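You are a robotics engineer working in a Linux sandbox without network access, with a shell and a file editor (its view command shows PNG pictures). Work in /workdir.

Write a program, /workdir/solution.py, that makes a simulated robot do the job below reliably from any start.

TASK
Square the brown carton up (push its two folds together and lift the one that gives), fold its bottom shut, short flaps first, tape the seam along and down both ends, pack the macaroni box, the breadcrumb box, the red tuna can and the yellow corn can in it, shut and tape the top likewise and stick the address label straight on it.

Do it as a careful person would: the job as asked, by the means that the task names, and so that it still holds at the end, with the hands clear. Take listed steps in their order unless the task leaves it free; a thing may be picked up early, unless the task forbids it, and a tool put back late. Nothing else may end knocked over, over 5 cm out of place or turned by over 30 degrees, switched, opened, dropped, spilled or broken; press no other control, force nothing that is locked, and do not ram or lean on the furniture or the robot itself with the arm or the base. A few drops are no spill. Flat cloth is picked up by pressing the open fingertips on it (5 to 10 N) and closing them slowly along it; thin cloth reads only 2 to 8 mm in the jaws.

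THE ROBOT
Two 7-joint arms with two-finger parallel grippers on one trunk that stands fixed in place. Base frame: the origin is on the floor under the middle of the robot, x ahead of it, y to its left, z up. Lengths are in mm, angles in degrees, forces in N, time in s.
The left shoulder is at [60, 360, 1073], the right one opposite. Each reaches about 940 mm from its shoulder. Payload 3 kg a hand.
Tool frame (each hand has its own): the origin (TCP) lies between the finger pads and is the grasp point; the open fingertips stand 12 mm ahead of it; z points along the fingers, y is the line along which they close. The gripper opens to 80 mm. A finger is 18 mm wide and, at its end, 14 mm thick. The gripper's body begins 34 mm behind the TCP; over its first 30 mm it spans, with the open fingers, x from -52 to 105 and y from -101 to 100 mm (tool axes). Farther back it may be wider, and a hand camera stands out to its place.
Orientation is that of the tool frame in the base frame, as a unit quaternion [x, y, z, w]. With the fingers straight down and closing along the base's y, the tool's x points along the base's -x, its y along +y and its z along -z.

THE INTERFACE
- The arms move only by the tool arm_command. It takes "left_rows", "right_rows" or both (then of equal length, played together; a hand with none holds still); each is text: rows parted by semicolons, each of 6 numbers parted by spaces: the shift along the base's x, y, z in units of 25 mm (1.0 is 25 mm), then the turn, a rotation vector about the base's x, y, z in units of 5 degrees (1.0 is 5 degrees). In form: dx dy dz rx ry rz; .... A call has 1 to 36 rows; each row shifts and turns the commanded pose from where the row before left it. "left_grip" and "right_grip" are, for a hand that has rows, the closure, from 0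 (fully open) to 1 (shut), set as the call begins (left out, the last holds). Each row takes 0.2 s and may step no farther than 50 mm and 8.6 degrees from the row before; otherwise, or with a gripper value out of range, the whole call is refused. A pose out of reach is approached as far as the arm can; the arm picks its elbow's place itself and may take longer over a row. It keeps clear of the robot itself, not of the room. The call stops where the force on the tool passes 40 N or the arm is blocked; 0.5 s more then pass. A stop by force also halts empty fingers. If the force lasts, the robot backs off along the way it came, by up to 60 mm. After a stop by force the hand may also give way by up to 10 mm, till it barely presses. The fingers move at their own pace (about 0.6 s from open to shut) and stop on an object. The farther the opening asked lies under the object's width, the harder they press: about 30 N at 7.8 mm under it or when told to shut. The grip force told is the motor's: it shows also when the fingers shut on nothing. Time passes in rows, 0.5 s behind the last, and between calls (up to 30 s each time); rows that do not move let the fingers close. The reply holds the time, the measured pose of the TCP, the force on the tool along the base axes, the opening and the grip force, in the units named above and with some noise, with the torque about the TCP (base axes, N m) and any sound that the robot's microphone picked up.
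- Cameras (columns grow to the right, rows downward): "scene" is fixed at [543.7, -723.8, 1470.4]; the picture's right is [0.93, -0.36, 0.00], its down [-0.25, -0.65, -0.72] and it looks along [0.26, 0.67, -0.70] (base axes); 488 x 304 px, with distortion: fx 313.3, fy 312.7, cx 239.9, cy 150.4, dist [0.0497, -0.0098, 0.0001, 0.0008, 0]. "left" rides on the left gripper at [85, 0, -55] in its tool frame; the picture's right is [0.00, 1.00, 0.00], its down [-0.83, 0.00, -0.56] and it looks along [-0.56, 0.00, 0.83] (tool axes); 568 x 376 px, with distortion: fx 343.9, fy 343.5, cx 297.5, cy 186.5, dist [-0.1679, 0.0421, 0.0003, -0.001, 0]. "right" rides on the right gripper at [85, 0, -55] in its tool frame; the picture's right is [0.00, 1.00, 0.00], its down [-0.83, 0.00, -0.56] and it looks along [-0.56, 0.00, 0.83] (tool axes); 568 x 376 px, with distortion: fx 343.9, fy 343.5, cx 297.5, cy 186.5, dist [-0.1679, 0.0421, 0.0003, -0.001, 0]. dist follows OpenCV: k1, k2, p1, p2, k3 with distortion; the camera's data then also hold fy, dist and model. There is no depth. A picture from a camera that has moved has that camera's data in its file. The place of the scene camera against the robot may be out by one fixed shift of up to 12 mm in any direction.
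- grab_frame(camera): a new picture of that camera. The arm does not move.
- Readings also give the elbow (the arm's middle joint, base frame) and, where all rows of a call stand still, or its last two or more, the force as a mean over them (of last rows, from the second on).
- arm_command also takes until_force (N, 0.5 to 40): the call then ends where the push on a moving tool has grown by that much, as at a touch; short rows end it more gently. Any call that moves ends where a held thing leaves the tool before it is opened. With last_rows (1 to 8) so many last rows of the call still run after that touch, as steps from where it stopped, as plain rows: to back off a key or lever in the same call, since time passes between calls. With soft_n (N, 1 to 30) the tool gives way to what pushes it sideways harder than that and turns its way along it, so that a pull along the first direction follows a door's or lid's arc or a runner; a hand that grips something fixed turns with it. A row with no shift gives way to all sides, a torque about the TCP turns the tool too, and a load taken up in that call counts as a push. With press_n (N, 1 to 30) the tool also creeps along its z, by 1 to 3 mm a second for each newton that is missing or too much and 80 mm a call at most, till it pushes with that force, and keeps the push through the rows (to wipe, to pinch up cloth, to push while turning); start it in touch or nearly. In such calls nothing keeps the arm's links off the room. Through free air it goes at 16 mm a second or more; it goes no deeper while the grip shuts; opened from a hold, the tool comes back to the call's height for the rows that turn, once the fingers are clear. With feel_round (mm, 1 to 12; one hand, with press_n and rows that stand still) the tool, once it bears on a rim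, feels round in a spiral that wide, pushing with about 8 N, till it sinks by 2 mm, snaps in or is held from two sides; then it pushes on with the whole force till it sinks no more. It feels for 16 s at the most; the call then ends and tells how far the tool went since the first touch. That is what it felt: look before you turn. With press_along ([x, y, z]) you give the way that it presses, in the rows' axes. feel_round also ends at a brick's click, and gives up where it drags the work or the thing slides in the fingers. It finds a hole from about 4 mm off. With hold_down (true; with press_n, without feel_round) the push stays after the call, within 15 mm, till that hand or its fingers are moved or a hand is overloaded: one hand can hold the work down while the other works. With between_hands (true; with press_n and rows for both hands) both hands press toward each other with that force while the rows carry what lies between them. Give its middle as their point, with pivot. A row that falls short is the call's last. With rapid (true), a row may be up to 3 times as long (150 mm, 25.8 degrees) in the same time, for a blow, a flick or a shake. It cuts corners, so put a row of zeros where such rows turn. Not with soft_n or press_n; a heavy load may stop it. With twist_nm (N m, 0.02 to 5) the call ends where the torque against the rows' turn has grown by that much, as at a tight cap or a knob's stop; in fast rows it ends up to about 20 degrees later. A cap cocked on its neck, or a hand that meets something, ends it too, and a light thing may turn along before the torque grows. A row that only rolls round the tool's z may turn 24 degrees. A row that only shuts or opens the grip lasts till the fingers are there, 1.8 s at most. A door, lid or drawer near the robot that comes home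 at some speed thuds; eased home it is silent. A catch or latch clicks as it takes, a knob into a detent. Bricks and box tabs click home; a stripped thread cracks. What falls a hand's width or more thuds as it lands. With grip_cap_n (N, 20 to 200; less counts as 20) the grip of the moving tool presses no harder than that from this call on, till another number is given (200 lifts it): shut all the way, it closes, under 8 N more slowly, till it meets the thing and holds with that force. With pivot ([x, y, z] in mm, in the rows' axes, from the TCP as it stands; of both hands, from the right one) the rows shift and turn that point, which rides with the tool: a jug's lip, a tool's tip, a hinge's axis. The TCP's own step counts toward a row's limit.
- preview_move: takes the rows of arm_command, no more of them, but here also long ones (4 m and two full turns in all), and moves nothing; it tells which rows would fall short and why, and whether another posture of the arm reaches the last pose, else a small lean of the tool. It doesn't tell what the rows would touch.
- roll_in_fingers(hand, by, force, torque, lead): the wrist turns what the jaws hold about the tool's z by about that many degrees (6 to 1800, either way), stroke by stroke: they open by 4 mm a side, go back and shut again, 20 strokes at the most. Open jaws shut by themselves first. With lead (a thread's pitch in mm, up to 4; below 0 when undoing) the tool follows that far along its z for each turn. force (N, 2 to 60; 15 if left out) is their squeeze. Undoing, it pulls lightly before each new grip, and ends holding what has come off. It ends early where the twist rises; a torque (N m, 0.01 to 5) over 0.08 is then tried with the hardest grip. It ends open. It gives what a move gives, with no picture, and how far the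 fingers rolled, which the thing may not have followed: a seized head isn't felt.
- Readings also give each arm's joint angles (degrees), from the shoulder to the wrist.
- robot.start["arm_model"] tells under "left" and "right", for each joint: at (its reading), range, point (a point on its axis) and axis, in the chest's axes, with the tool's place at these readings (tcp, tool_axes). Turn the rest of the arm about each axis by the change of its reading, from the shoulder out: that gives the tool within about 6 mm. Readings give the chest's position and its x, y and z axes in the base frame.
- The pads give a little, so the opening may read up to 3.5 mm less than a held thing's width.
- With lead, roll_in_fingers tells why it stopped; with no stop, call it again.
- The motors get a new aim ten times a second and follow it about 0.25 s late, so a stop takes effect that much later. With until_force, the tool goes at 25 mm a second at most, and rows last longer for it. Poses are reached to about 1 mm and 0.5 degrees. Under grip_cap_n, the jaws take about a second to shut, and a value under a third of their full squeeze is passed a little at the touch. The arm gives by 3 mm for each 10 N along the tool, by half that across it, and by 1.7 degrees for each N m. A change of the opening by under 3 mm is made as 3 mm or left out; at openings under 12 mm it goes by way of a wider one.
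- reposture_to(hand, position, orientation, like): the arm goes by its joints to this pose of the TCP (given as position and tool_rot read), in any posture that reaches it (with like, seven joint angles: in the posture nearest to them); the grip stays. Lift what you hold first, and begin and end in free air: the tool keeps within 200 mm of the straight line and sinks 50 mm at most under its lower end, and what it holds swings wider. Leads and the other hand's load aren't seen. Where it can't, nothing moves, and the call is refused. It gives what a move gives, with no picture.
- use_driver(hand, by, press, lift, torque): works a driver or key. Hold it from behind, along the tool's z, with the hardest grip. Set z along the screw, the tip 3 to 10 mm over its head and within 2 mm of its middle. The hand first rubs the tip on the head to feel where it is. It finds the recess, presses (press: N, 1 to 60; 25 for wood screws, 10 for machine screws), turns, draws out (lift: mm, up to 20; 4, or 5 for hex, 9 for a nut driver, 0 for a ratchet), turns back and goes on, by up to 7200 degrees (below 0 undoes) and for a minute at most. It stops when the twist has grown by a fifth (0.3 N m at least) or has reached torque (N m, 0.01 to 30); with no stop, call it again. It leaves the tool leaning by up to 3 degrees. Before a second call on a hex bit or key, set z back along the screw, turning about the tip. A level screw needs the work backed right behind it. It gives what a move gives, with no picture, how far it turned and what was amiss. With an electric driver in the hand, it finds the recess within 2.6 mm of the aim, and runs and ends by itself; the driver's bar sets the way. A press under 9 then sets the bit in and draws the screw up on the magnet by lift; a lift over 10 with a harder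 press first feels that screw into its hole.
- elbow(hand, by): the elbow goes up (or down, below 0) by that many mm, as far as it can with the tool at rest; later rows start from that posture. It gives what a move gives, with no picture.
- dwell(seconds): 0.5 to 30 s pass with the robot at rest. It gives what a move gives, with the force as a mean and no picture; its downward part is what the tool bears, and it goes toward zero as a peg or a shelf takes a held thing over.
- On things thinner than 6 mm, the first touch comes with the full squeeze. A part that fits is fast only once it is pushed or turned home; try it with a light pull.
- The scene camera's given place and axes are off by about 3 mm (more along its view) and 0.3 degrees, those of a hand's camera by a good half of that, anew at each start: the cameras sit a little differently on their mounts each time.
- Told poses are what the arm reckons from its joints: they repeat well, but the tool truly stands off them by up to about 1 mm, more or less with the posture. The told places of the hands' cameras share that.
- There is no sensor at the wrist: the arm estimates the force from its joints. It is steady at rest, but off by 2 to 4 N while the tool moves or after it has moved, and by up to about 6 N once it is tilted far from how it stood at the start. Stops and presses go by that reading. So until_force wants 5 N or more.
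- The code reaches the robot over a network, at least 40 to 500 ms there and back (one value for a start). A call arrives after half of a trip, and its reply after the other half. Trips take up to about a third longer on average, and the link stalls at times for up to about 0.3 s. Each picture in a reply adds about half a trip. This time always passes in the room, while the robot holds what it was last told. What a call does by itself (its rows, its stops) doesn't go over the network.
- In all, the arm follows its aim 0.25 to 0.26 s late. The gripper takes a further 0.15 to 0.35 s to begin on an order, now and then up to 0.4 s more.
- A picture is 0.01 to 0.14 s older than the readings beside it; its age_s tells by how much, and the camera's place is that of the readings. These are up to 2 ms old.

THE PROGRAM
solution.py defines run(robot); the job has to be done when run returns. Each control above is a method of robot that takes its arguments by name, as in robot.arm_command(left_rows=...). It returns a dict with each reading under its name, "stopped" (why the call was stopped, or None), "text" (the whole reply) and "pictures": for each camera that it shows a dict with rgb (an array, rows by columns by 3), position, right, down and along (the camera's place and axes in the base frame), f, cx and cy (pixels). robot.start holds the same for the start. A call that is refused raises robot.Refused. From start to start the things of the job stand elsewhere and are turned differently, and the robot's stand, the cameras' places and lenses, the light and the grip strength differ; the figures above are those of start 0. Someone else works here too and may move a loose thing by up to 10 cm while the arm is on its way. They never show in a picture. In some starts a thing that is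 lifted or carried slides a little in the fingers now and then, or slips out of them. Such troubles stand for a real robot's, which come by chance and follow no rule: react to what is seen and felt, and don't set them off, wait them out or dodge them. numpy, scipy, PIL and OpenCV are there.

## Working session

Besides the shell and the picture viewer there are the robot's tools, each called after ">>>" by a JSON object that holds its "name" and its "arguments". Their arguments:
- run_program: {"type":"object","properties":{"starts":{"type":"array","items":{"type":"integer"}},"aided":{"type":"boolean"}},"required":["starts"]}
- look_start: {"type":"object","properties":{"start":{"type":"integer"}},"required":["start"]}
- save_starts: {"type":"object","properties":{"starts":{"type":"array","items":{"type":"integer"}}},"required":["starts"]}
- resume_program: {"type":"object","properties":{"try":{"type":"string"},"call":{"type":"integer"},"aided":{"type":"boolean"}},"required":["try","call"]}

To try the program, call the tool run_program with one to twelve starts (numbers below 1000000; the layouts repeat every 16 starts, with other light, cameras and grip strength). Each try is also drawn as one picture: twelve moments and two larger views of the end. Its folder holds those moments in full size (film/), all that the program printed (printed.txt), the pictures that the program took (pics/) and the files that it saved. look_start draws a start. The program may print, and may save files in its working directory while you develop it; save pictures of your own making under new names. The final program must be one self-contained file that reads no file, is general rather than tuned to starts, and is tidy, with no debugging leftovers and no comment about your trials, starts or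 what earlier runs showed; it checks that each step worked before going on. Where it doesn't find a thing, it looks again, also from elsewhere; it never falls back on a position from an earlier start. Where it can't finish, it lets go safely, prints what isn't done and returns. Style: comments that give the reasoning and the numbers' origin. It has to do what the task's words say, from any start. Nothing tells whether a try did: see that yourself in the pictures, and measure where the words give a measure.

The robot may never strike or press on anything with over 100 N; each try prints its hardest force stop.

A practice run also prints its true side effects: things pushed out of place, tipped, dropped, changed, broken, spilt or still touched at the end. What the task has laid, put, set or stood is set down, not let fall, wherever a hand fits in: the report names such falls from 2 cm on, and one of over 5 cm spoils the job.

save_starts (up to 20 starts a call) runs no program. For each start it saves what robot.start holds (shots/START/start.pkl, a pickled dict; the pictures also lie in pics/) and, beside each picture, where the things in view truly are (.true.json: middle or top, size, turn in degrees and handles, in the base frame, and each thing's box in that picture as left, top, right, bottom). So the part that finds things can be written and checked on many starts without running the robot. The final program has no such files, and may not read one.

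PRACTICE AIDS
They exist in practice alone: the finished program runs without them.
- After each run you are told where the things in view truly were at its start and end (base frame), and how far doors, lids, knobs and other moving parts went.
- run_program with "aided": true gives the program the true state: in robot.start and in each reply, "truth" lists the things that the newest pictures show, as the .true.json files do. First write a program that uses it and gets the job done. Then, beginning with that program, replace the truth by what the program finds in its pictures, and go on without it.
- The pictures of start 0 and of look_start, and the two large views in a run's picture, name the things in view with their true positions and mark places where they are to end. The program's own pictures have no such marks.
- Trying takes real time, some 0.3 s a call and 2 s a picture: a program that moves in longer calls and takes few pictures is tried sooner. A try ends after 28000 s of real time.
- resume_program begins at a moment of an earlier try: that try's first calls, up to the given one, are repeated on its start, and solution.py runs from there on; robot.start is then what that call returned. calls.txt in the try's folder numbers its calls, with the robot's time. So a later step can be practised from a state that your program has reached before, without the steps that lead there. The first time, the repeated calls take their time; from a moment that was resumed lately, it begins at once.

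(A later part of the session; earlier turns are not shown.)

```bash
cd /workdir; sed -n 1,400p src/j_job.py
```

```text
# How the goods are held for packing: the hand, its lean, the fingertips' depth under the top and distance
# from the middle, and how much the hand swerves to the left as it leaves.
HOLDS = {MACARONI: (R, 33, 12, 15, 0), BREADCRUMBS: (R, 33, 11, 22, 0), TUNA: (L, 28, 12, 0, 0.5), CORN: (L, 10, 12, 0, 0.5)}


def from_side(frame, hand, x, out, up, pitch, edge=-1, yaw=0):
    """The hand comes from its own side, camera on top, with the fingers pitch degrees under the level.
    out is counted from the frame toward that side."""
    return frame.tip((x, SIDE[hand] * out, up), yaw - 90 * SIDE[hand], 90 - pitch, edge=edge)


def away(pose, by, aside):
    """On the way back from a grasp: along the fingers, and a share of that to the left."""
    return shifted(backed(pose, by), aside * by * Y)


class Job:
    """The steps of the job, and what is known of the table."""

    def __init__(self, robot):
        self.hands, self.eyes = Hands(robot), Eyes()
        self.things = {}            # Blocks by name: the goods, and what else a hand has to keep off
        self.set_out = {}           # where goods have been set down to wait
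        self.near_edge = self.left_edge = None
        self.flat = None            # the middle of the flat carton
        self.fold = None            # where its left fold is to lie for squaring
        self.work = None            # where the carton is worked on from then on: the middle of its foot
        self.carton = None          # the squared carton: the middle of its rim, x along the seam
        self.gun = self.label = None

    def steps(self):
        return [('make room for the carton', self.make_room),
                ('square the carton up', self.square_up),
                ('stand it bottom up', self.upend),
                ('fold the short bottom flaps', self.crease_short_flaps),
                ('turn its seam toward the robot', self.swing_round),
                ('shut the bottom', self.shut_bottom),
                ('tape the bottom', self.tape),
                ('stand it upright', self.stand_upright),
                ('open its top wide', self.open_top),
                ('pack the macaroni box', self.pack_macaroni),
                ('pack the breadcrumb box', self.pack_breadcrumbs),
                ('pack the tuna can', self.pack_tuna),
                ('pack the corn can', self.pack_corn),
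                ('shut the top', self.shut_top),
                ('tape the top', self.tape),
                ('stick the label on', self.stick_label)]

    # Looking

    def look(self, hand):
        return self.eyes.view(self.hands.call('grab_frame', camera=hand)['pictures'][hand], hand, self.hands)

    def view(self, hand, target, along, tilt, distance):
        """The pose from which the hand's camera looks at the target, along an azimuth and tilted from
        straight down, or more if the arm needs that. The camera is set at 34 degrees to the fingers."""
        for tilt in range(tilt, tilt + 25, 6):
            rot = leaning(along + 180, 34 - tilt)
            pose = target - distance * (heading(along) * sind(tilt) - Z * cosd(tilt)) - rot @ CAMERA, rot
            if self.hands.reaches(hand, pose):
                break
        return pose

    def safe_height(self):
        """Over the goods, the gun and the feeder, and over the carton's flaps once it stands."""
        return (self.carton.origin[2] if self.carton else TABLE) + 150

    def from_above(self, see, *known, which=(L, R)):
        """What see makes of pictures from high over the table, taken from more places until it is sure."""
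        views = []
        places = [{L: (500, 90), R: (590, -380)}, {L: (620, 0), R: (500, -520)}, {L: (560, 280), R: (650, -430)}]
        for place in places:
            self.hands.travel({h: (vec(*place[h], 1130), leaning(180)) for h in which}, self.safe_height(),
                              gaps={h: 80 for h in which})
            views += [self.look(h) for h in which]
            try:
                return see(views, *known)
            except NotSeen:
                if place is places[-1]:
                    raise

    def close_in(self, hand, see, known, hover):
        """Take the hand to hover(place) and look from there, since someone may have moved the thing while
        the hand was on its way. Gives the thing's place."""
        for _ in range(4):
            self.hands.travel({hand: hover(known)}, self.safe_height(), gaps={hand: 80})
            try:
                seen = see([self.look(hand)], known)
                if np.linalg.norm(seen.origin - known.origin) < 12:
                    return seen
                known = seen
            except NotSeen:
                known = self.from_above(see, known, which=[hand])
        raise Trouble('what the hand went for would not stay in its place')

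    def take_stock(self, views):
        """Find all that lies on the table beside the flat carton."""
        if not self.work:
            self.near_edge, self.left_edge = see_table(views)
        self.set_flat(see_flat(views, self.flat))
        for name in SIZES:
            hidden = name == BREADCRUMBS and self.things[MACARONI].origin[2] > TABLE + 10
            if not hidden:
                self.things[name] = see_goods(views, name, self.things.get(name))
        self.gun, self.label = see_gun(views, self.gun), see_label(views, self.label)
        self.things['gun'] = Block(self.gun.moved(93, -15, -29), (310, 60, 58))
        self.things['tape roll'] = Block(self.gun.moved(126, 26, -29), (110, 110, 58), cylinder=True)
        self.things['feeder'] = Block(self.label.moved(72, 0, -75), (145, 120, 76))

    def set_flat(self, flat):
        self.flat = flat
        self.things['flat'] = Block(flat, (2 * FLAP + WALL, LENGTH + WIDTH, 12))

    def look_at_carton(self, which=(L, R), along=45):
        target = self.carton.point(10, 0, -45)
        self.hands.travel({h: self.view(h, target, -along * SIDE[h], 40, 460) for h in which},
                          self.carton.origin[2] + 170, gaps={h: 80 for h in which})
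        for hand in which:
            self.hands.unwind(hand)
        return [self.look(h) for h in which]

    def check_carton(self, long_flaps, short_flaps, which=(L, R), sides=(45, 30, 60)):
        """Measure where the carton stands, and make sure that its flaps stand at about these angles."""
        for along in sides:
            views = self.look_at_carton(which, along)
            try:
                self.carton = see_carton(views, self.carton, long_flaps, short_flaps)
                return views
            except NotSeen:
                if along == sides[-1]:
                    raise

    def park(self, hand):
        middle = self.work.origin[1] if self.work else -100
        return vec(520, middle + 340 * SIDE[hand], 1100), leaning(180)

    def travel_alone(self, hand, pose, gap=80, over=None):
        """One hand goes to work while the other gets out of its way."""
        other = L if hand == R else R
        self.hands.travel({hand: pose, other: self.park(other)}, over or self.safe_height(), gaps={hand: gap})

    def let_go(self):
        """Put back what a hand still holds, and take both hands up out of the way."""
        hands = self.hands
        hands.settle((L, R))
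        for hand in (R, L):
            with suppress(Trouble, hands.robot.Refused):
                if hand in hands.holds:
                    width, pose = hands.holds[hand]
                    hands.put(hand, pose, self.safe_height(), width + 14)
            with suppress(Trouble, hands.robot.Refused):
                hands.grip(hand, max(hands.gap(hand), 20))
                hands.meets(hand, backed(hands.aim[hand], 30))
            with suppress(Trouble, hands.robot.Refused):
                hands.travel({hand: self.park(hand)}, self.safe_height())

    # Moving the goods

    def clearance(self, points, but, also=()):
        return min(thing.distance(points) for thing in [*also, *(t for name, t in self.things.items() if name not in but)])

    def fits(self, hand, pose, gap, but, aside=0, also=()):
        """Whether the hand gets down to this pose and away again, with a few mm to spare."""
        for p in (pose, away(pose, 30, aside), away(pose, 90, aside), shifted(away(pose, 90, aside), 50 * Z)):
            points = hand_points(p, gap)
            if points[:, 2].min() < TABLE + 2 or self.clearance(points, but, also) < 3:
                return False
        return all(self.hands.reaches(hand, shifted(p, 3 * unit(pose[0] - SHOULDER[hand])))
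                   for p in (pose, away(pose, 90, aside)))

    def still_there(self, hand, name):
        """Take a close look, since someone may have moved the thing while the hand was on its way."""
        thing = self.things[name]
        try:
            seen = self.things[name] = see_goods([self.look(hand)], name, thing)
        except NotSeen:
            self.things[name] = self.from_above(see_goods, name, thing)
            return False
        return np.linalg.norm(seen.origin - thing.origin) < 8 and abs(seen.turned_from(thing)) < 8

    def pick(self, hand, name, choose, aside=0):
        """Take a thing. choose() gives the grasp for where it lies, as Block.grasp takes it."""
        hands = self.hands
        for _ in range(6):
            grasp = choose()
            thing = self.things[name]
            self.travel_alone(hand, away(thing.grasp(*grasp), 90, aside))
            if not self.still_there(hand, name):
                continue
            pose = self.things[name].grasp(grasp[0] + self.things[name].turned_from(thing), *grasp[1:])
            hands.move(hand, away(pose, 35, aside), gap=thing.size[1] + 16)
            if hands.take_hold(hand, pose, thing.size[1]):
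                with suppress(Slipped):
                    hands.move(hand, shifted(pose, 8 * Z), shifted(away(pose, 80, aside), 8 * Z), step=20)
                    return
            hands.move(hand, hands.aim[hand], away(pose, 90, aside), gap=thing.size[1] + 16)
        raise Trouble('could not take hold of the ' + name)

    def shift_goods(self, hand, name, spots):
        """Move a thing to the first of these places that the hand can take it to."""
        hands, gap, depth = self.hands, SIZES[name][1] + 16, SIZES[name][2] / 2 - 1
        plan = []

        def grasps(thing, leans=(0, 12, 24, 35, -15, -30)):
            # Leaning and rolling add to the reach, but rolled pads lie askew on the thing. Leaning backward
            # gets the hand under a spread flap.
            cameras = (90, 105, 75, 120, 60, 150, 30, 180, 0, -30, 210) if thing.cylinder else (thing.yaw, thing.yaw + 180)
            rolls = (0,) if thing.cylinder else (0, -5, 5, -10, 10, -15, 15)
            return sorted(product(cameras, leans, rolls, [depth]), key=lambda g: max(g[1], -2 * g[1]) + 8 * abs(g[2]))

        def gets_down(pose):
            return self.fits(hand, pose, gap, [name]) and all(
                self.clearance(hand_points(shifted(pose, up * Z), gap), [name]) > 3 for up in (40, 80, 120))

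        def choose():
            for _ in range(4):
                thing = self.things[name]
                for grasp in grasps(thing):
                    if self.fits(hand, thing.grasp(*grasp), gap, [name]):
                        for goal in map(thing.at, spots):
                            for same in grasps(goal, [grasp[1]]):
                                if same[2] == grasp[2] and gets_down(goal.grasp(*same)):
                                    plan[:] = goal, goal.grasp(*same)
                                    return grasp
                self.pull_nearer(name, hand)
            raise Trouble('found no way to move the ' + name)

        self.pick(hand, name, choose)
        goal, pose = plan
        try:
            hands.put(hand, pose, self.safe_height(), gap - 2)
        except Slipped:
            self.things[name] = self.from_above(see_goods, name)
            return
        self.things[name] = self.set_out[name] = goal
        hands.move(hand, backed(hands.aim[hand], 70), step=25)

    def pull_nearer(self, name, to_hand):
        """Slide a thing that can't be gripped toward a shoulder and into the open, with the fingertips on
        its top: it holds to them better than to the table. Leaning by 45 degrees, the hand reaches farthest."""
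        hands, thing = self.hands, self.things[name]

        def on_top(hand, along, swerve, lean, by=0, up=0):
            reach = Frame(thing.point(along, 0, 0) + by, azimuth(thing.origin - SHOULDER[hand]) + swerve)
            edge = -np.sign(lean)
            return reach.tip((4 * edge, 0, thing.size[2] + up), 0 if lean > 0 else 180, lean, edge=edge)

        def room(by):
            outline = thing.outline() + by
            return min(self.clearance(outline, [name]), outline[:, 0].min() - self.near_edge + 8,
                       self.left_edge - outline[:, 1].max() + 8)

        moves = [heading(a) * length for a in range(0, 360, 15) for length in (20, 35, 50, 65)]
        moves = [by for by in moves if min(room(0.6 * by), room(by)) > 8]
        moves.sort(key=lambda by: np.linalg.norm(thing.origin + by - SHOULDER[to_hand]) - min(room(by), 25))
        touches = product((to_hand, L if to_hand == R else R), (0,) if thing.cylinder else (0, -20, 20),
                          (0, -20, 20, -40, 40, -60), (45, 35, 20, -35))
        ways = ((touch, by) for touch in touches if self.fits(touch[0], on_top(*touch), 0, [name])
                for by in moves[:20] if self.fits(touch[0], on_top(*touch, by), 0, [name]))
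        touch, by = next(ways, (None, None))
        if touch is None:
            raise Trouble('the %s is out of reach' % name)
        hand = touch[0]
        self.travel_alone(hand, backed(on_top(*touch), 90))
        if self.still_there(hand, name):
            thing = self.things[name]
            hands.move(hand, on_top(*touch, 0, 12), gap=0)
            # Aimed 3 mm too low, the arm presses with about 6 N.
            hands.move(hand, on_top(*touch, 0, -3), on_top(*touch, by, -3), step=6)
            self.things[name] = thing.at(Frame(thing.origin + by, thing.yaw))
            hands.move(hand, on_top(*touch, by, 20), backed(on_top(*touch, by, 20), 70), step=25)
            hands.grip(hand, 80)
            self.still_there(hand, name)

    def make_room(self):
        """Bring the flat carton to where both hands reach all round it, and the goods to where they can
        still be taken once the carton stands in front of them. A fresh look decides each move."""
        self.from_above(self.take_stock)
        # The left fold stays put in squaring. Farther right, the left hand would not reach it, or the right
        # one not get past the gun. The flaps end just over the table's edge, where a hand can get low.
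        fold = max(self.flat.origin[1] + 185, self.things['tape roll'].outline()[:, 1].max() + 415, -160)
        self.fold = Frame((self.near_edge + 120, fold, TABLE))
        # Later the left hand has to reach down into the carton, and the cans need table beside it.
        self.work = Frame((self.near_edge + 120, max(fold - LENGTH / 2, min(-175, self.left_edge - 230)), TABLE))
        # Behind the right end of the flat carton there is room for one box only, so they are stacked.
        stack = [self.work.moved(160, y, 0, 90) for y in (-145, -155, -165)]
        for _ in range(14):
            cans = [name for name in CANS if not (self.waits(name) or self.stands_well(name, self.things[name], 0))]
            beside = [self.things[name] for name in BOXES if self.things[name].origin[0] < stack[0].origin[0] - 10]
            left = min([fold] + [box.outline()[:, 1].min() - 10 for box in beside if box.origin[1] > self.flat.origin[1]])
            goal = Frame((self.work.origin[0], left - 185, TABLE))
            lower, upper = (self.things[name] for name in BOXES)
            if cans:
                self.shift_can(cans)
            elif np.linalg.norm(self.flat.origin - goal.origin) > 6 or abs(self.flat.yaw) > 2.5:
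                self.slide_flat(goal)
            elif np.linalg.norm(lower.origin - stack[1].origin) > 20:
                self.shift_goods(R, BREADCRUMBS, stack)
            elif upper.origin[2] < TABLE + 10:
                self.shift_goods(R, MACARONI, [lower.moved(0, 0, lower.size[2])])
            else:
                return
            self.from_above(self.take_stock)
        raise Trouble('the things would not stay in their places')

    def waits(self, name):
        return name in self.set_out and np.linalg.norm(self.things[name].origin - self.set_out[name].origin) < 8

    def stands_well(self, name, thing, spare):
        """Whether a thing can be taken for packing once the carton stands beside it. A can also has to be
        clear of the wall that swings over the left fold in squaring, and of the hand that pushes there."""
        if thing.cylinder and not self.carton and (
                thing.origin[1] < self.work.origin[1] + LENGTH / 2 + 80 + spare or
                thing.distance(hand_points(self.fold.tip((-8, 0, 1), 90, -1.5, edge=-1), 48)) < 4 + spare / 2):
            return False
        rim = self.carton or self.work.moved(0, 0, UPRIGHT_RIM - TABLE)
        return bool(self.packing_grasp(name, thing, rim, 6 + spare))

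    def good_spots(self, name):
        """Free places for a thing to wait in, the best first: beside the carton, on the side of its hand.
        Only the tuna can is low enough to stand under the left hand's camera, so it leaves the table's front
        to the corn."""
        thing, side = self.things[name], SIDE[HOLDS[name][0]]
        best = vec(self.near_edge + (38 if name == CORN else 128), self.work.origin[1] + side * 240, TABLE)
        ys = np.arange(self.left_edge - 32, self.work.origin[1] - 300, -10)
        grid = [Frame((x, y, TABLE), 90) for x in self.near_edge + np.arange(38, 300, 15) for y in ys
                if side * (y - self.work.origin[1]) > 150]
        grid.sort(key=lambda spot: np.linalg.norm((spot.origin - best) * (1, 2, 0)))
        free = (spot for spot in grid if self.clearance(thing.at(spot).outline(), [name, 'flat']) > 30)
        return list(islice((spot for spot in free if self.stands_well(name, thing.at(spot), 6)), 8))

    def shift_can(self, names):
        """Move one of these cans to a good place, or else the other one, which may be in its way."""
        for name in sorted(CANS, key=lambda name: (name not in names, -self.things[name].origin[1])):
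            spots = self.good_spots(name)
            if spots:
                return self.shift_goods(L, name, spots)
        raise Trouble('there is no room for the ' + names[0])

    def slide_flat(self, goal):
        """Slide and turn the flat carton by two fingertips on its middle."""
        hands, flat = self.hands, self.flat
        self.travel_alone(R, self.view(R, flat.point(25, 0, 0), 0, 25, 370))
        flat = see_flat([self.look(R)], flat)
        hands.travel({R: flat.tip((0, 0, 30), 180)}, TABLE + 100)
        if hands.meets(R, flat.tip((0, 0, 0), 180), force=6):
            press = hands.aim[R][0][2] - 12 - TABLE - 5
            pulled = Frame((goal.origin[0], flat.origin[1], TABLE))
            hands.move(R, *(f.tip((0, 0, press), 180) for f in (flat, pulled, goal)), step=15, swing=3)
            self.set_flat(goal)
        hands.shift(R, 30 * Z)

    # Setting the carton up

    def square_up(self):
        """Push the folds together and lift the right one, which gives; then bend the carton well past
        square, since the creases spring back by a third."""
        hands = self.hands
        fold = self.flat.moved(0, 185, 0)

        def left(push, up=0):
            return fold.tip((-8, -push, 1.1 + up), 90, -1.5, edge=-1)

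        def right(angle, push, up=0):
            """On the right fold, which swings round the far end of the lower long wall; past square,
            the fingertips come to lie on the short wall, 135 mm from its foot."""
            radius = WIDTH if angle <= 90 else 135
            out, high = -radius * cosd(angle), radius * (sind(angle) - 1) + WIDTH
            return fold.tip((0, out - LENGTH + push, 3.8 + high + up), 90, edge=1)

        hands.travel({L: left(-7, 60), R: right(2, -7, 60)}, TABLE + 150, gaps={L: 48, R: 48})
        hands.follow({L: [left(-7, 4)], R: [right(2, -7, 4)]})
        # 14 mm too far on each side, the arms press with 25 N, enough for the fingertips to lift by.
        hands.follow({L: [left(-7), left(14)], R: [right(2, -7), right(2, 14)]}, step=4)
        angles = [*range(4, 25, 2), *range(27, 62, 3)]
        pushes = np.interp(angles, [8, 25, 40], [14, 3, 0])
        hands.follow({L: [left(push) for push in pushes], R: [right(*a) for a in zip(angles, pushes)]}, step=10)
        hands.wait(3)
        hands.move(R, *(right(angle, -7) for angle in range(54, 10, -6)))

        # It now stays ajar. The left fingers go in from the table's edge and hold the lowest flap down.
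        def pin(x, up):
            return fold.tip((x, -WIDTH, up), 180, -60, edge=1)

        hands.travel({L: pin(-156, 7.5)}, TABLE + 120, gaps={L: 60})
        hands.move(L, pin(-112, 6.5), step=10)
        hands.move(L, pin(-112, -2.5), step=3)
        hands.move(R, *(right(angle, 0) for angle in range(24, 145, 6)), step=20)
        hands.wait(10)
        hands.move(R, *(right(angle, -5) for angle in range(144, 70, -8)))
        hands.move(L, pin(-112, 6.5), pin(-165, 7.5), step=20)
        self.carton = fold.moved(2, -111, WIDTH + 2 * CARD)
        del self.things['flat']
        self.carton = see_tube(self.look_at_carton(), self.carton)
        if abs(self.carton.shear) > 10:
            raise Trouble('it stands %.0f degrees out of square' % self.carton.shear)

    def quarter_turn(self, start, half, grip, roll, goal):
        """Clamp the carton between the fingertips of both hands and tip it forward by 90 degrees.
```

```bash
cd /workdir; sed -n 401,820p src/j_job.py; cat src/z_main.py
```

```text
        start and goal lie under its middle, half is half its size, grip is (x, z) from its middle and
        roll is the hands' turn at the start, chosen so that they stay over the things on the table.
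        """
        hands = self.hands

        def poses(angle, out, lift=0):
            share = angle / 90
            foot = Frame(start.origin + share * (goal.origin - start.origin), start.yaw * (1 - share))
            middle = foot.point(0, 0, lift + half[0] * sind(angle) + half[2] * cosd(angle))
            both = {}
            for h in (L, R):
                rot = foot.rot @ turn(Y, angle + roll) @ leaning(-90 * SIDE[h], 65)
                touch = middle + foot.rot @ turn(Y, angle) @ vec(grip[0], SIDE[h] * (half[1] + out), grip[1])
                both[h] = touch - 12 * rot[:, 2] - 9 * rot[:, 0], rot
            return both

        def follow(*stages, **options):
            hands.follow({h: [poses(*stage)[h] for stage in stages] for h in (L, R)}, **options)

        hands.travel(poses(0, 16), TABLE + 260, gaps={L: 36, R: 36})
        # Aimed 4 mm into the carton, each hand presses with about 6 N; it weighs 1 N.
        follow((0, -4), step=5)
        follow(*((angle, -4, 15) for angle in range(0, 91, 6)), step=20)
        follow((90, -4), step=5)
        follow((90, 14), (90, 14, 45), (90, 40, 70), step=15)
        hands.travel({h: (hands.aim[h][0], leaning(-90 * SIDE[h], 65)) for h in (L, R)}, TABLE + 120)

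    def upend(self):
        goal = self.work.moved(-18, 0, 0)
        self.quarter_turn(self.carton.moved(0, 0, -WIDTH - 2 * CARD),
                          (FLAP + WALL / 2 + 1, LENGTH / 2 + CARD, WIDTH / 2 + CARD), (-24, 42), -40, goal)
        self.carton = goal.moved(0, 0, UPENDED_RIM - TABLE, -90)

    def crease_short_flaps(self):
        """Fold both short flaps in at once, so that the light carton isn't pushed away, and hold them
        past shut until the creases have set. The hands' bodies stay outside the upright long flaps."""
        self.check_carton(0, 0)
        hands, hinges = self.hands, self.carton.moved(0, 0, -CARD, 90)

        def poses(inward, up, pitch):
            return {h: from_side(hinges, h, 0, LENGTH / 2 - inward, up, pitch) for h in (L, R)}

        def follow(*stages, **options):
            hands.follow({h: [poses(*stage)[h] for stage in stages] for h in (L, R)}, **options)

        hands.travel(poses(-40, 45, 22), TABLE + 300, gaps={L: 50, R: 50})
        follow((-15, 45, 22))
        follow((-4, 45, 22), (12, 44, 22), (24, 38, 22), (26, 20, 25), (24, 4, 28), (21, -9, 32), (19, -12, 35),
               (17, -17, 40), step=6)
        hands.wait(20)
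        follow((20, 30, 30), (-30, 50, 30), step=15)

    def swing_round(self):
        """Turn the carton by its near long flap, so that the hands can come at both long flaps from the
        sides and the gun can run along the seam toward the robot."""
        hands, goal = self.hands, self.work.moved(0, 0, UPENDED_RIM - TABLE)

        def on_near_flap(frame, up=41):
            return frame.tip((0, -WIDTH / 2 - 2, up), 180)

        for _ in range(4):
            self.check_carton(0, 77)
            start = self.carton
            if abs(start.yaw) < 5 and np.linalg.norm(start.origin - goal.origin) < 15:
                return
            self.travel_alone(R, on_near_flap(start, 101), gap=30)
            hands.move(R, on_near_flap(start))
            if hands.grip(R, 0) > 1:
                way = map(Frame, np.linspace(start.origin, goal.origin, 16), np.linspace(start.yaw, 0, 16))
                hands.move(R, *map(on_near_flap, way))
                self.carton = goal
            hands.grip(R, 30)
            hands.shift(R, 60 * Z)
        raise Trouble('the carton did not follow the hand')

    def spread_long_flaps(self, angle):
        """Bend both long flaps outward, out of the hands' way; a good half of the angle stays."""
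        hands = self.hands

        def poses(out, up):
            return {h: self.carton.tip((0, SIDE[h] * (WIDTH / 2 + out), up), 90 * SIDE[h], -8, edge=1) for h in (L, R)}

        def follow(*stages, **options):
            hands.follow({h: [poses(*stage)[h] for stage in stages] for h in (L, R)}, **options)

        hands.travel(poses(70, 130), self.carton.origin[2] + 140, gaps={L: 50, R: 50})
        follow((-10, 100), (-10, 58))
        follow(*(on_flap(-a, 58, 0) for a in np.linspace(5, angle, 8)), step=8)
        hands.wait(3)
        follow(*(on_flap(-a, 58, -6) for a in (60, 40, 20)), (30, 120))

    def shut_bottom(self):
        self.spread_long_flaps(65)
        self.check_carton(-33, 77)
        self.shut_long_flaps(-42)

    def on_long_flap(self, hand, angle, off=CARD):
        """On the outer face of the hand's own long flap, the left hand nearer the robot. The fingertips don't
        slide on card, so they follow the flap's arc; the hand steepens as it sinks, and then bears with its
        lower edge."""
        pitch = np.interp(angle, [45, 85], [15, 36])
        edge = 1 if angle < pitch else -1
        out, up = on_flap(angle, 61 + 9 * edge, off)
        return from_side(self.carton, hand, -45 if hand == L else 70, WIDTH / 2 + out, up, pitch, edge)

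    def shut_long_flaps(self, spread):
        """Fold the long flaps over the short ones. The left hand is left holding both down."""
        hands, carton, push = self.hands, self.carton, self.on_long_flap
        # The open right fingers keep both short flaps down until the left long flap is over them.
        hands.travel({L: from_side(carton, L, -45, 175, 60, 15), R: from_side(carton, R, 0, 3, 130, 55)},
                     self.safe_height(), gaps={L: 80, R: 80})
        hands.follow({L: [push(L, spread, 15)], R: [from_side(carton, R, 0, 3, 55, 55)]})
        hands.move(R, from_side(carton, R, 0, 3, -13, 55), step=10)
        hands.move(L, *(push(L, angle) for angle in range(spread + 2, 53, 5)), step=8)
        hands.move(R, from_side(carton, R, 0, 12, 40, 55), from_side(carton, R, 0, 22, 120, 55), step=20)
        hands.move(L, *(push(L, angle) for angle in range(55, 101, 5)), step=8)
        hands.move(R, from_side(carton, R, 70, 170, 130, 30), push(R, spread, 15), gap=0)
        hands.move(R, *(push(R, angle) for angle in [*range(spread + 2, 95, 5), 95]), step=10)
        hands.move(L, *(push(L, angle) for angle in range(90, 44, -9)), push(L, 45, 25), step=15)
        self.hold_shut()

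    def shut_again(self):
        """Creased long flaps spring back to about 50 degrees when they are let go untaped."""
        hands, push = self.hands, self.on_long_flap
        hands.travel({L: push(L, 45, 25), R: push(R, 40, 15)}, self.safe_height(), gaps={L: 80, R: 0})
        hands.move(R, *(push(R, angle) for angle in range(40, 96, 5)), step=10)
        self.hold_shut()

    def hold_shut(self):
        """The left hand takes over from the right one: across the seam at the near end, with one finger on
        each long flap. Aimed 12 mm too low, it presses with about 18 N and so holds the carton still."""
        hands, carton = self.hands, self.carton

        def hold(angle, up=0):
            out, high = on_flap(angle, 55)
            return from_side(carton, L, -70, WIDTH / 2 + out - 20, high + up, 40, yaw=40)

        hands.move(L, hold(45, 30), gap=62)
        hands.move(L, *(hold(angle) for angle in range(45, 91, 5)), hold(90, -12), step=8)
        hands.move(R, from_side(carton, R, 70, 26, 30, 36), from_side(carton, R, 70, 120, 80, 30), step=20)

    # Taping

    def tape(self):
        """Tape the seam that the left hand holds shut, and again if the strip doesn't show all along."""
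        hands = self.hands
        for _ in range(3):
            # Seen square-on, the two ends show best where they are.
            self.check_carton(90, 90, [R], sides=(90, 75, 45))
            self.take_gun()
            with suppress(Slipped):
                with suppress(NotSeen, Stopped):
                    self.run_gun()
                hands.put(R, hands.holds[R][1], self.safe_height(), 60)
                hands.shift(R, 150 * Z)
            hands.move(L, shifted(hands.aim[L], 40 * Z), from_side(self.carton, L, -10, 130, 70, 22))
            with suppress(NotSeen):
                views = self.check_carton(90, 90)
                self.travel_alone(R, self.carton.tip((LENGTH / 2 + 55, 0, 45), 0, 20))
                views.append(self.look(R))
                hands.travel({R: self.view(R, self.carton.point(-LENGTH / 2, 0, -20), 0, 55, 250)}, self.safe_height())
                if shows_tape(views + [self.look(R)], self.carton):
                    return
            self.shut_again()
        raise Trouble('the tape would not go on')

    def take_gun(self):
        """Grip the handle as near the heavy roll as the fingers get, 48 mm from its middle."""
        hands = self.hands

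        def on_handle(gun, up):
            return gun.point(48, 0, up), leaning(gun.yaw + 180)

        for _ in range(4):
            self.gun = self.close_in(R, see_gun, self.gun, lambda gun: on_handle(gun, 100))
            hands.move(R, on_handle(self.gun, 40), gap=60)
            with suppress(Slipped):
                if hands.take_hold(R, on_handle(self.gun, 0), 22):
                    return hands.move(R, on_handle(self.gun, 150), step=25)
            hands.grip(R, 60)
        raise Trouble('could not take hold of the tape gun')

    def run_gun(self):
        """Run the gun's roller (12 mm in radius) up the far end, along the seam and down the near end. The
        strip breaks off half way down a wall, 52 mm from the rim, so it begins and ends just short of that."""
        hands, carton = self.hands, self.carton
        shift, twist = np.zeros(3), np.eye(3)

        def roller(x, up, tilt):
            """The roller over the seam, with the handle tilted up from the level toward the robot. With the
            gun straight in the jaws, the roller is at (-188, -34, 0) in the tool's axes."""
            rot = carton.rot @ turn(Y, tilt - 90) @ leaning(90, 90) @ twist.T
            return carton.point(x, 0, up) - rot @ (shift + twist @ vec(-188, -34, 0)), rot

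        def roll(*stages, **options):
            hands.move(R, *(roller(*stage) for stage in stages), **options)

        hands.travel({R: roller(160, 40, 80)}, self.safe_height())
        # The gun's weight can turn it in the jaws, and 6 degrees take the roller off the seam.
        shift, twist = see_gun_in_hand(self.look(R), hands.pose(R))
        roll((160, 40, 80), (140, -47, 86))
        # Aimed 10 mm into a wall, the roller presses with the 5 N at which the handle pries the jaws open.
        hands.heard = ''
        roll((125, -47, 86), (113, -47, 86), step=5)
        roll((113, 3, 86), *((110 + 3 * cosd(a), 3 + 8 * sind(a), 86) for a in (30, 60, 90)), (70, 10.5, 80), step=6)
        if 'rip' not in hands.heard:
            return roll((75, 40, 80), (160, 60, 80))
        # The tape now holds the far end, and the left hand makes way for the gun.
        hands.move(L, from_side(carton, L, -70, 0, 30, 40, yaw=40), from_side(carton, L, -50, 60, 30, 22),
                   from_side(carton, L, -10, 55, 20, 22), gap=80)
        hands.move(L, from_side(carton, L, -10, 55, -8, 22), step=6)
        roll((-20, 10, 70), (-104, 9, 50), step=12)
        # Round the near corner the roller keeps its distance, or it would stay on top.
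        roll(*((-111 - 11 * sind(a), 1 + 9 * cosd(a), 50 - a / 6) for a in (20, 45, 70, 90)),
             (-121, -8, 30), (-115, -16, 25), (-115, -46, 25), step=6, swing=4)
        # Drawn away, the tape tears off.
        roll((-150, -46, 25), (-205, -40, 45), (-205, 100, 60), step=20)

    def stand_upright(self):
        half = vec(LENGTH / 2 + CARD, WIDTH / 2 + CARD, (UPENDED_RIM + CARD - TABLE) / 2)
        between = self.work.moved(-25, 0, 0)
        self.quarter_turn(self.carton.moved(0, 0, TABLE - UPENDED_RIM), half, (-30, 60), -55, between)
        self.quarter_turn(between, half[::-1], (-3, 42), -90, self.work)
        self.carton = self.work.moved(0, 0, UPRIGHT_RIM - TABLE)

    # Packing

    def open_top(self):
        self.check_carton(0, 0)
        self.spread_long_flaps(85)

    def measure_open_carton(self):
        self.check_carton(-45, 0)
        self.things.update(open_carton(self.carton))

    def packing_grasp(self, name, thing, rim, spare=0):
        """A grasp that holds the thing the way that it has to be held inside the carton, or None."""
        hand, lean, depth, along, aside = HOLDS[name]
        cameras = range(0, 360, 15) if thing.cylinder else (thing.yaw, thing.yaw + 180)
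        carton = open_carton(rim).values()
        for roll in (0,) if spare else (0, -4, 4, -8, 8):
            for camera in sorted(cameras, key=lambda camera: abs(wrapped(camera + 90 * SIDE[hand]))):
                grasp = camera, lean, roll, depth, along
                if self.fits(hand, thing.grasp(*grasp), thing.size[1] + 16 + spare, [name, 'flat'], aside, carton):
                    return grasp

    def take(self, name):
        """Take a thing for packing; where it can't be held that way, move it to a better place first."""
        hand, aside = HOLDS[name][0], HOLDS[name][-1]

        def choose():
            for _ in range(3):
                grasp = self.packing_grasp(name, self.things[name], self.carton)
                if grasp:
                    return grasp
                self.shift_goods(hand, name, self.good_spots(name))
            raise Trouble('found no way to take the ' + name)

        self.pick(hand, name, choose, aside)

    def pack(self, name, y, lay, colour, height, least):
        """Take a thing, bring it in at this y and lay it down. It counts as packed when at least so many
        square mm of its colour show inside, at the height of its top."""
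        hands, (hand, lean) = self.hands, HOLDS[name][:2]

        def at(x, up, roll=0):
            """By the fingertips' x and height in the carton, and their roll toward its far end."""
            return self.carton.tip((x, y, up), -90 * SIDE[hand], lean, SIDE[hand] * roll)

        for _ in range(3):
            self.measure_open_carton()
            self.take(name)
            with suppress(Slipped):
                # The hand's body is only 18 mm shorter than the carton, so it goes in rolled, one end after
                # the other, each well clear of its flap's edge.
                hands.travel({hand: at(14, 125, 12)}, self.safe_height())
                hands.move(hand, at(14, 70, 12), step=20)
                if hands.meets(hand, at(14, 45, 12), at(3, 35, 12), at(3, 5, 12), at(0, -10, 0)):
                    hands.move(hand, at(14, 125, 12), step=15)
                    self.let_go()
                    continue
                lay(at)
            up = hands.aim[hand][0][2] - at(0, 0)[0][2]
            if up < 125:
                hands.move(hand, at(0, max(up, -10)), at(0, 130), step=15)
            self.travel_alone(hand, self.view(hand, self.carton.point(0, 0, -60), 90 * SIDE[hand], 0, 300))
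            if area_inside(self.look(hand), self.carton, colour, height) > least:
                del self.things[name]
                return
            self.things[name] = self.from_above(see_goods, name)
        raise Trouble('the %s did not get into the carton' % name)

    def pack_macaroni(self):
        """The hand only reaches the carton's middle, and its camera needs it to lean. Rolled, it stands
        the box on an edge farther along, so that it comes to lie on the inner flap; the opening fingers
        then push it to the far end."""
        hands = self.hands

        def lay(at):
            hands.meets(R, at(12, -40, 12), at(23, -56, 22), force=12)
            hands.grip(R, 80)
            hands.move(R, at(20, -45, 18), at(0, -40, 0), step=8)
            hands.move(R, at(-10, -48, -8), gap=0, step=4)
            hands.meets(R, at(-10, -66, -8), at(0, -68, 0), force=12)
            hands.grip(R, 80)
            hands.grip(R, 60)

        self.pack(MACARONI, 30, lay, 'blue', 44, 1500)

    def pack_breadcrumbs(self):
        def lay(at):
            self.hands.meets(R, at(-3, -77), force=12)
            self.hands.grip(R, 62)

        self.pack(BREADCRUMBS, 30, lay, 'orange', 34, 800)

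    def pack_can(self, name, y, least):
        """The cans go on the breadcrumb box; lower down, the hand could not set them side by side. Each
        lid shows as 2400 square mm of grey."""
        top = SIZES[BREADCRUMBS][2] + SIZES[name][2]

        def lay(at):
            self.hands.meets(L, at(-3, top - WALL - 12), force=12)
            self.hands.grip(L, 68)

        self.pack(name, y - 5 * sind(HOLDS[name][1]), lay, 'grey', top, least)

    def pack_tuna(self):
        self.pack_can(TUNA, -27, 1200)

    def pack_corn(self):
        self.pack_can(CORN, 37, 3400)

    def shut_top(self):
        """The goods now weigh the carton down, so one hand can crease the short flaps in turn."""
        hands = self.hands
        self.measure_open_carton()

        def push(end, angle, off=CARD):
            out, up = on_flap(angle, 60, off)
            roll = np.interp(angle, [0, 45], [-10, 0]) if end > 0 else 0      # adds to the reach
            return self.carton.tip((end * (LENGTH / 2 + out + 14), -5, up - CARD), 90, 35, roll, edge=-1)

        self.travel_alone(R, shifted(push(1, 0, 12), 40 * Z), gap=0)
        for end in (1, -1):
            hands.move(R, shifted(push(end, 0, 12), 40 * Z), push(end, 0, 12))
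            hands.move(R, *(push(end, angle) for angle in range(0, 111, 5)), step=10)
            hands.wait(15)
            hands.move(R, *(push(end, angle, 10) for angle in range(100, 30, -12)), shifted(push(end, 30, 10), 45 * Z))
        self.check_carton(-45, 75)
        self.shut_long_flaps(-57)

    # The label

    def stick_label(self):
        """Lay the label along the seam on the left half of the top, and measure how it lies."""
        for _ in range(3):
            self.lay_label(self.carton.moved(0, 35, CARD))
            views = self.check_carton(90, 90)
            with suppress(NotSeen):
                label = see_label(views, self.carton.moved(-LABEL[0] / 2, 35, 0))
                if np.linalg.norm(label.point(LABEL[0] / 2, 0, 0) - self.carton.origin) < 70:
                    askew = wrapped(label.yaw - self.carton.yaw, 180)
                    if abs(askew) > 5:
                        raise Trouble('it lies %.0f degrees askew' % askew)
                    return
        raise Trouble('the label did not come off its feeder')

    def lay_label(self, top):
        """Pinch the label's free end, peel it off, and lay it down with its middle on top."""
        hands = self.hands

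        def pinch(frame, x, up):
            """The jaws one over the other, pointing 42 degrees down: the body then clears the table."""
            return frame.tip((x, 0, up), 90, 0, -48)

        def swung(angle, radius):
            """Round the label's far edge, which touches first and stays put."""
            return pinch(top, LABEL[0] / 2 - radius * cosd(angle), radius * sind(angle))

        def dab(x, up):
            return from_side(top, R, x, 0, up, 38)

        hands.travel({R: self.park(R)}, self.safe_height())
        self.label = self.close_in(L, see_label, self.label,
                                   lambda label: self.view(L, label.point(50, 0, 0), label.yaw, 38, 200))
        hands.travel({L: pinch(self.label, -20, 10)}, UPRIGHT_RIM + 100, gaps={L: 40})
        hands.move(L, pinch(self.label, 15, 2), step=10)
        # The pinch tilts the stiff free end into line with the fingers, so the hand rises as they shut.
        hands.grip(L, 18)
        hands.move(L, pinch(self.label, 16, 14), step=4)
        hands.grip(L, 0)
        hands.move(L, pinch(self.label, 15, 18), pinch(self.label, -5, 42), step=6)
        hands.move(L, pinch(self.label, -85, 100), step=10)
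        hands.travel({L: swung(52, 115)}, UPRIGHT_RIM + 130)
        hands.move(L, swung(52, 104), swung(40, 103.5), swung(25, 102.5), swung(11, 99), step=5)
        # The right fingertips press the far end on, so that the label stays when the left ones slide off it.
        hands.travel({R: dab(42, 25)}, UPRIGHT_RIM + 120, gaps={R: 0})
        hands.move(R, dab(42, -5), step=6)
        hands.grip(L, 12)
        hands.move(L, backed(hands.aim[L], 30), step=3)
        hands.move(L, backed(hands.aim[L], 90))
        hands.travel({L: self.park(L)}, UPRIGHT_RIM + 120)
        for last, x in ((42, 0), (0, -40)):
            hands.move(R, dab(last, 40), dab(x, 40))
            hands.move(R, dab(x, -5), step=8)
        hands.move(R, dab(-40, 40))
def run(robot):
    job = Job(robot)
    steps = job.steps()
    for done, (name, step) in enumerate(steps):
        try:
            step()
        except (Trouble, robot.Refused) as trouble:
            job.let_go()
            print('Could not %s: %s.' % (name, trouble))
            print('Not done: %s.' % '; '.join(name for name, _ in steps[done:]))
            return
    print('The carton is packed, taped and labelled.')
```

```bash
cd /workdir; cat dev/dry.py; echo ------; cat dev/hooks.py; echo -----; cat dev/stubs.py; cat dev/s
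```

```text
"""kinematic dry run of the job over layouts: reach and clearance"""
import sys,glob,json,pickle,os
os.chdir('/workdir')
src=''.join(open(f).read()+'\n' for f in sorted(glob.glob('src/[a-y]*.py')))
exec(src)
OFF=src[:src.index('# How the goods are held')].count('\n')
np.set_printoptions(precision=0,suppress=True,linewidth=200)
from scipy.spatial import cKDTree
TN={MACARONI:'macaroni box',BREADCRUMBS:'breadcrumb box',TUNA:'red tuna can',CORN:'yellow corn can'}
EDGE=[255,91,250,335,36,150,235,70,320,200,135,235,55,175,195,135]
def layout(s):
    if os.path.exists('dev/layouts.json'): return json.load(open('dev/layouts.json'))[str(s)]
    T={}
    for f in glob.glob(f'shots/{s}/pics/*.true.json'):
        d=json.load(open(f)); d=d if isinstance(d,list) else d.get('things',d)
        for t in d: T[t['name']]=t
    T.setdefault('brown carton',{'centre':[723,{4:-322,9:-215,14:-218}.get(s,0),752],'yaw':-90})
    y=T['brown carton']['centre'][1]
    T.setdefault('address label',{'centre':[848,y+270,825],'yaw':-90})
    T.setdefault('red tape gun',{'handles':[[658,y-405,779]],'yaw':10})
    return T
class Fake:
    def __init__(s,start):
        s.start=start; s.arms={h:Arm(start,h) for h in (L,R)}; s.q={h:s.arms[h].at.copy() for h in (L,R)}
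        s.p={h:(np.array(start[h+'_position']),Rotation.from_quat(start[h+'_tool_rot']).as_matrix()) for h in (L,R)}
        s.g={L:80,R:80}; s.t=0; s.notes={}; s.job=None; s.held=None; s.calls=0; s.pics=0
    def note(s,k,v,extra=''):
        f=sys._getframe(); names=[]
        while f:
            if 'self' in f.f_locals and isinstance(f.f_locals['self'],Job) and not f.f_code.co_name.startswith('<'): names.append('%s:%d'%(f.f_code.co_name,f.f_lineno-OFF))
            f=f.f_back
        k=(names[-1].split(':')[0]+'/'+names[0] if names else '',k)
        if k not in s.notes or v<s.notes[k][0]: s.notes[k]=(v,extra)
    def reply(s,stop=None):
        r={'stopped':stop,'text':'heard: snap rip','t':s.t,'pictures':{L:None,R:None}}; s.calls+=1
        for h in (L,R):
            r[h+'_position']=s.p[h][0]; r[h+'_tool_rot']=Rotation.from_matrix(s.p[h][1]).as_quat(); r[h+'_finger_gap']=s.g[h]; r[h+'_joint angles']=s.q[h]; r[h+'_contact_force']=[0,0,0]
        return r
    def grab_frame(s,camera): s.pics+=1; return s.reply()
    def reposture_to(s,hand,position,orientation,like): s.q[hand]=np.array(like); s.t+=3; return s.reply()
    def dwell(s,seconds): s.t+=seconds; return s.reply()
    def arm_command(s,**k):
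        rows={h:[np.array(r.split(),float) for r in k[h+'_rows'].split(';')] for h in (L,R) if h+'_rows' in k}
        s.t+=0.9
        for h in rows:
            if h+'_grip' in k:
                s.g[h]=80*(1-k[h+'_grip'])
                if s.g[h]==0:
                    s.g[h]=3
                    for n,t in s.job.things.items():
                        if n in SIZES and np.linalg.norm(t.point(0,0,t.size[2])-s.p[h][0])<32 and s.p[h][0][2]-12<t.origin[2]+t.size[2]: s.g[h]=t.size[1]; s.held=n
                    if np.linalg.norm(s.job.gun.point(48,0,0)-s.p[h][0])<20: s.g[h]=22
        for i in range(len(next(iter(rows.values())))):
            s.t+=max(0.2,max(np.linalg.norm(rows[h][i][:3]) for h in rows)) if 'until_force' in k else 0.2
            for h in rows:
                r=rows[h][i]; assert np.linalg.norm(r[:3])<=2 and np.linalg.norm(r[3:])*5<=8.6
                s.p[h]=(s.p[h][0]+r[:3]*25,Rotation.from_rotvec(np.radians(r[3:]*5)).as_matrix()@s.p[h][1])
                q=s.q[h].copy(); q[2]+=0.15*(10-q[2]); q[0]+=0.1*(-SIDE[h]*azimuth(s.p[h][0]-SHOULDER[h])-q[0])
                s.q[h],e=s.arms[h].solve(*s.p[h],q)
                if e>1: s.note('IK '+h,-e,'%s q%s'%(s.p[h][0],s.q[h]))
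                P=hand_points(s.p[h],s.g[h])
                for n,t in s.job.things.items():
                    if n=='carton' or (n in SIZES and s.g[h]==t.size[1] and n==s.held): continue
                    if np.linalg.norm(t.point(0,0,t.size[2])-s.p[h][0])<(60 if n in SIZES else 110) and (n in SIZES or (n,h) in (('gun',R),('feeder',L)) and s.step in('tape the bottom','tape the top','stick the label on')): continue
                    if n in('gun','tape roll') and s.g[h]==22: continue
                    d=t.distance(P)
                    if d<4: s.note('%s near %s'%(h,n),d,'%s'%s.p[h][0])
            if np.linalg.norm(s.p[L][0]-s.p[R][0])<300:
                d=cKDTree(hand_points(s.p[L],s.g[L])).query(hand_points(s.p[R],s.g[R]))[0].min()
                if d<20 and s.step not in ('shut the bottom','shut the top','stick the label on') or d<3: s.note('hands',d,'%s %s'%(s.p[L][0],s.p[R][0]))
        if k.get('until_force')==6: s.p[R]=(s.p[R][0]+Z*12,s.p[R][1]); return s.reply('touch')
        return s.reply()
for s in map(int,sys.argv[1:] or range(16)):
    T=layout(s)
    def see_table(v): return 548.,EDGE[s]
    def see_flat(v,g=None):
        t=T['brown carton']; return g or Frame((t['centre'][0],t['centre'][1],TABLE),t['yaw']+90).moved(0,-75,0)
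    def see_goods(v,n,g=None):
        t=T[TN[n]]; return g or Block(Frame(vec(*t['centre'])-Z*SIZES[n][2]/2,t['yaw']),SIZES[n],n in CANS)
    def see_gun(v,g=None): t=T['red tape gun']; return g or Frame(t['handles'][0],t['yaw'])
    def see_label(v,g=None): t=T['address label']; return g or Frame(t['centre'],t['yaw']+90).moved(-57,0,0)
    def see_carton(v,g,*f): g.shear=0; return g
    see_tube=see_carton
    Job.look=lambda j,h: j.hands.call('grab_frame',camera=h)
    f=Fake(pickle.load(open(f'shots/{s}/start.pkl','rb'))); job=f.job=Job(f); acts=[]
    def wrap(n):
        o=getattr(job,n)
        def w(*a,**k):
            r=o(*a,**k); acts.append('%s %s'%(n[:4],a[1][:4] if n=='pick' else a[0][:4])+(' %s'%np.array(r) if r else ' >%s'%job.things[a[0]].origin[:2])); return r
        setattr(job,n,w)
    wrap('pick'); wrap('pull_nearer')
    osl=job.slide_flat
    def sl(goal):
        a=job.flat; p=Frame((goal.origin[0],a.origin[1],TABLE)); d={}
        for u,v in ((a,p),(p,goal)):
            for t in np.linspace(0,1,8):
                B=job.things['carton'].at(Frame(u.origin+t*(v.origin-u.origin),u.yaw+t*(v.yaw-u.yaw)))
                for n,th in job.things.items():
                    if n!='carton': d[n]=min(d.get(n,99),B.distance(th.outline()))
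        acts.append('slide %s y%.0f %s'%((goal.origin-a.origin)[:2],a.yaw,{n[:4]:int(x) for n,x in d.items() if x<6} or '')); osl(goal)
    job.slide_flat=sl
    for name,step in job.steps():
        f.step=name
        try: step()
        except Trouble as e: print('  FAILED',name,e); break
    print('layout',s,'t%.0f'%f.t,f.calls,f.pics,'work',job.work.origin[:2],'; '.join(acts))
    for k,(v,x) in f.notes.items(): print('    ',*k,'%.0f'%v,x)
------

import pickle as _pk, time as _time
np.set_printoptions(precision=1, suppress=True, linewidth=220)
_log=open('log.txt','w'); _T0=_time.time()
def log(*a): print(*a,file=_log,flush=True)
Hands.n=0; Hands.quiet=False
_call=Hands.call
def _c(s,name,**k):
    r=_call(s,name,**k); s.n+=1
    if name=='grab_frame': log(f'#{s.n} pic {k["camera"]}'); s.shot=r
    elif name!='arm_command' and 'left_position' in r and 'hand' in k: show(s,k['hand'],name)
    return r
Hands.call=_c
def show(s,h,tag=''):
    l=s.last
    import re
    txt=[x for x in l['text'].split('\n') if not re.match(r'(left|right)_[a-z_ ]+:|chest |t:|stops so far|(left|right) joints allow',x)]
    log(f"#{s.n} t{l['t']:.0f} {h[0]} {tag}",' '.join('%.1f'%v for v in l[h+'_position']),'F',' '.join('%.1f'%v for v in l[h+'_contact_force']),'T',' '.join('%.2f'%v for v in l[h+'_wrist_torque']),'g%.1f'%l[h+'_finger_gap'],'q',' '.join('%d'%x for x in l[h+'_joint angles']),' | '.join(txt).replace('the force on the tool changed by as much as was asked; the commanded pose now lies on the row\'s line, as far along as the tool got','UF')[:400])
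_f=Hands.follow
def _fo(s,ways,**k):
    import sys
    f=sys._getframe(1); where=''
    while f and not where:
        if type(f.f_locals.get('self')).__name__=='Job': where='%s:%d'%(f.f_code.co_name[:9],f.f_lineno)
        f=f.f_back
    try: return _f(s,ways,**k)
    finally:
        for h,w in ways.items():
            p,rot=s.pose(h); show(s,h,where+' e%.1f/%.1f'%(np.linalg.norm(p-w[-1][0]),np.linalg.norm(turn_between(rot,w[-1][1]))))
Hands.follow=_fo
def truth(s,*keys):
    o=[]
    for t in s.shot.get('truth',[]):
        n=t['name']
        if any(k in n for k in keys or ['']) and 'inside' not in n:
            n=n.replace('brown carton ','').replace(' flap','').replace('bottom','b').replace(' top',' t').replace(' wall',' W')
            o.append(f"{n} {t['now']:.0f}" + (f"@{[int(x) for x in t['centre']]}" if ' W' in n else '') if 'now' in t else f"{n} {[int(x) for x in t['centre']]} y{t['yaw']:.0f} t{t['tilt']}")
    if o: log('   TRUTH','; '.join(sorted(o)))
def pic(s,cam,*keys):
    p=s.look(cam); truth(s,*(keys or ['carton'])); return p
def mark(s,name,state=None):
    log('MARK',name,'call',s.n,'real %.0f'%(_time.time()-_T0))
    _pk.dump((s.n,s.aim,state),open('ck_%s.pkl'%name,'wb'))
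def restore(s):
    s.n,s.aim,state=_pk.loads(_CK); return state
def tv(s,name):
    for t in s.last.get('truth',[]):
        if t['name']=='brown carton '+name or t['name']==name: return t
-----

# ---- logging of sight against truth
TRUTH={}
def _tr(s):
    TRUTH.clear()
    for t in s.last.get('truth',[]): TRUTH[t['name']]=t
_look=Job.look
def _lk(j,cam):
    v=_look(j,cam)
    for t in j.hands.shot.get('truth',[]): TRUTH[t['name']]=dict(t,n=j.hands.n)
    TRUTH['n']={'n':j.hands.n}
    truth(j.hands,'carton',' box',' can','gun','label')
    return v
Job.look=_lk
TN={MACARONI:'macaroni box',BREADCRUMBS:'breadcrumb box',TUNA:'red tuna can',CORN:'yellow corn can'}
def _t(n):
    t=TRUTH.get(n); return t if t and t['n']>=TRUTH['n']['n']-1 else None
def t_flat(views,guess=None):
    t=_t('brown carton'); return t and Frame((t['centre'][0],t['centre'][1],TABLE),t['yaw']+90).moved(0,-75,0)
def t_goods(views,name,guess=None):
    t=_t(TN[name]); return t and Frame(vec(*t['centre'])-Z*SIZES[name][2]/2,t['yaw'])
def t_gun(views,guess=None):
    t=_t('red tape gun'); return t and Frame(t['handles'][0],t['yaw'])
def t_label(views,guess=None):
    t=_t('address label'); return t and Frame(t['centre'],t['yaw']+90).moved(-57,0,0)
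def t_carton(views,guess,*a):
    t,b=_t('brown carton'),_t('brown carton back wall')
    return t and b and Frame((vec(*t['centre'])+b['centre'])/2*(1,1,0)+guess.origin*Z,t['yaw'])
t_tube=t_carton
_LAST=[None]; _bf=best_fit
def best_fit(*a,**k):
    _LAST[0]=_bf(*a,**k); return _LAST[0]
def _wrap(n):
    o=globals()['see_'+n]
    def w(views,*a):
        tag='SEE %s %s'%(n,a[0][:4] if n=='goods' else '')
        try: f=o(views,*a)
        except NotSeen as e: log(tag,'NOT',e); raise
        t=globals()['t_'+n](views,*a); l=_LAST[0]
        log(tag,f.origin,'y%.1f'%f.yaw,l.extras if len(l.extras) else '','q%.2f/%.2f/%d'%(l.edged,l.filled,l.points),'ERR %s %.1f'%(f.origin-t.origin,0 if getattr(f,'cylinder',0) else wrapped(f.yaw-t.yaw,180)) if t else '')
        return f
    globals()['see_'+n]=w
for _n in ('flat','goods','gun','label','carton','tube'): _wrap(_n)

def play(robot,until=None):
    import sys,types
    m=sys.modules['jobmod']=types.ModuleType('jobmod')
    for k in (Frame,Block,Eyes): k.__module__='jobmod'; setattr(m,k.__name__,k)
    job=Job(robot); first=0
    if _CK:
        first,state=restore(job.hands); job.__dict__.update(_pk.loads(state))
    for i,(name,step) in enumerate(job.steps()):
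        if i<first: continue
        log('STEP',i,name)
        try: step()
        except Exception as e:
            import traceback; log(traceback.format_exc()[-1200:]); print('FAILED',name,e)
            for c in (L,R,'scene'): robot.grab_frame(camera=c)
            break
        mark(job.hands,'s%d'%(i+1),(i+1,_pk.dumps({k:v for k,v in job.__dict__.items() if k!='hands'})))
        if i==until: break
    return job
#!/bin/bash
# s run [from-pattern] : short log
f=$(ls -d /workdir/runs/$1*)/log.txt
grep -v TRUTH $f | grep -v '^ ' | sed 's/ T [-0-9. ]* g/ g/; s/ q [-0-9 ]*/ /; s/  */ /g; s/\.[0-9] / /g' | cut -c1-${W:-150}
```

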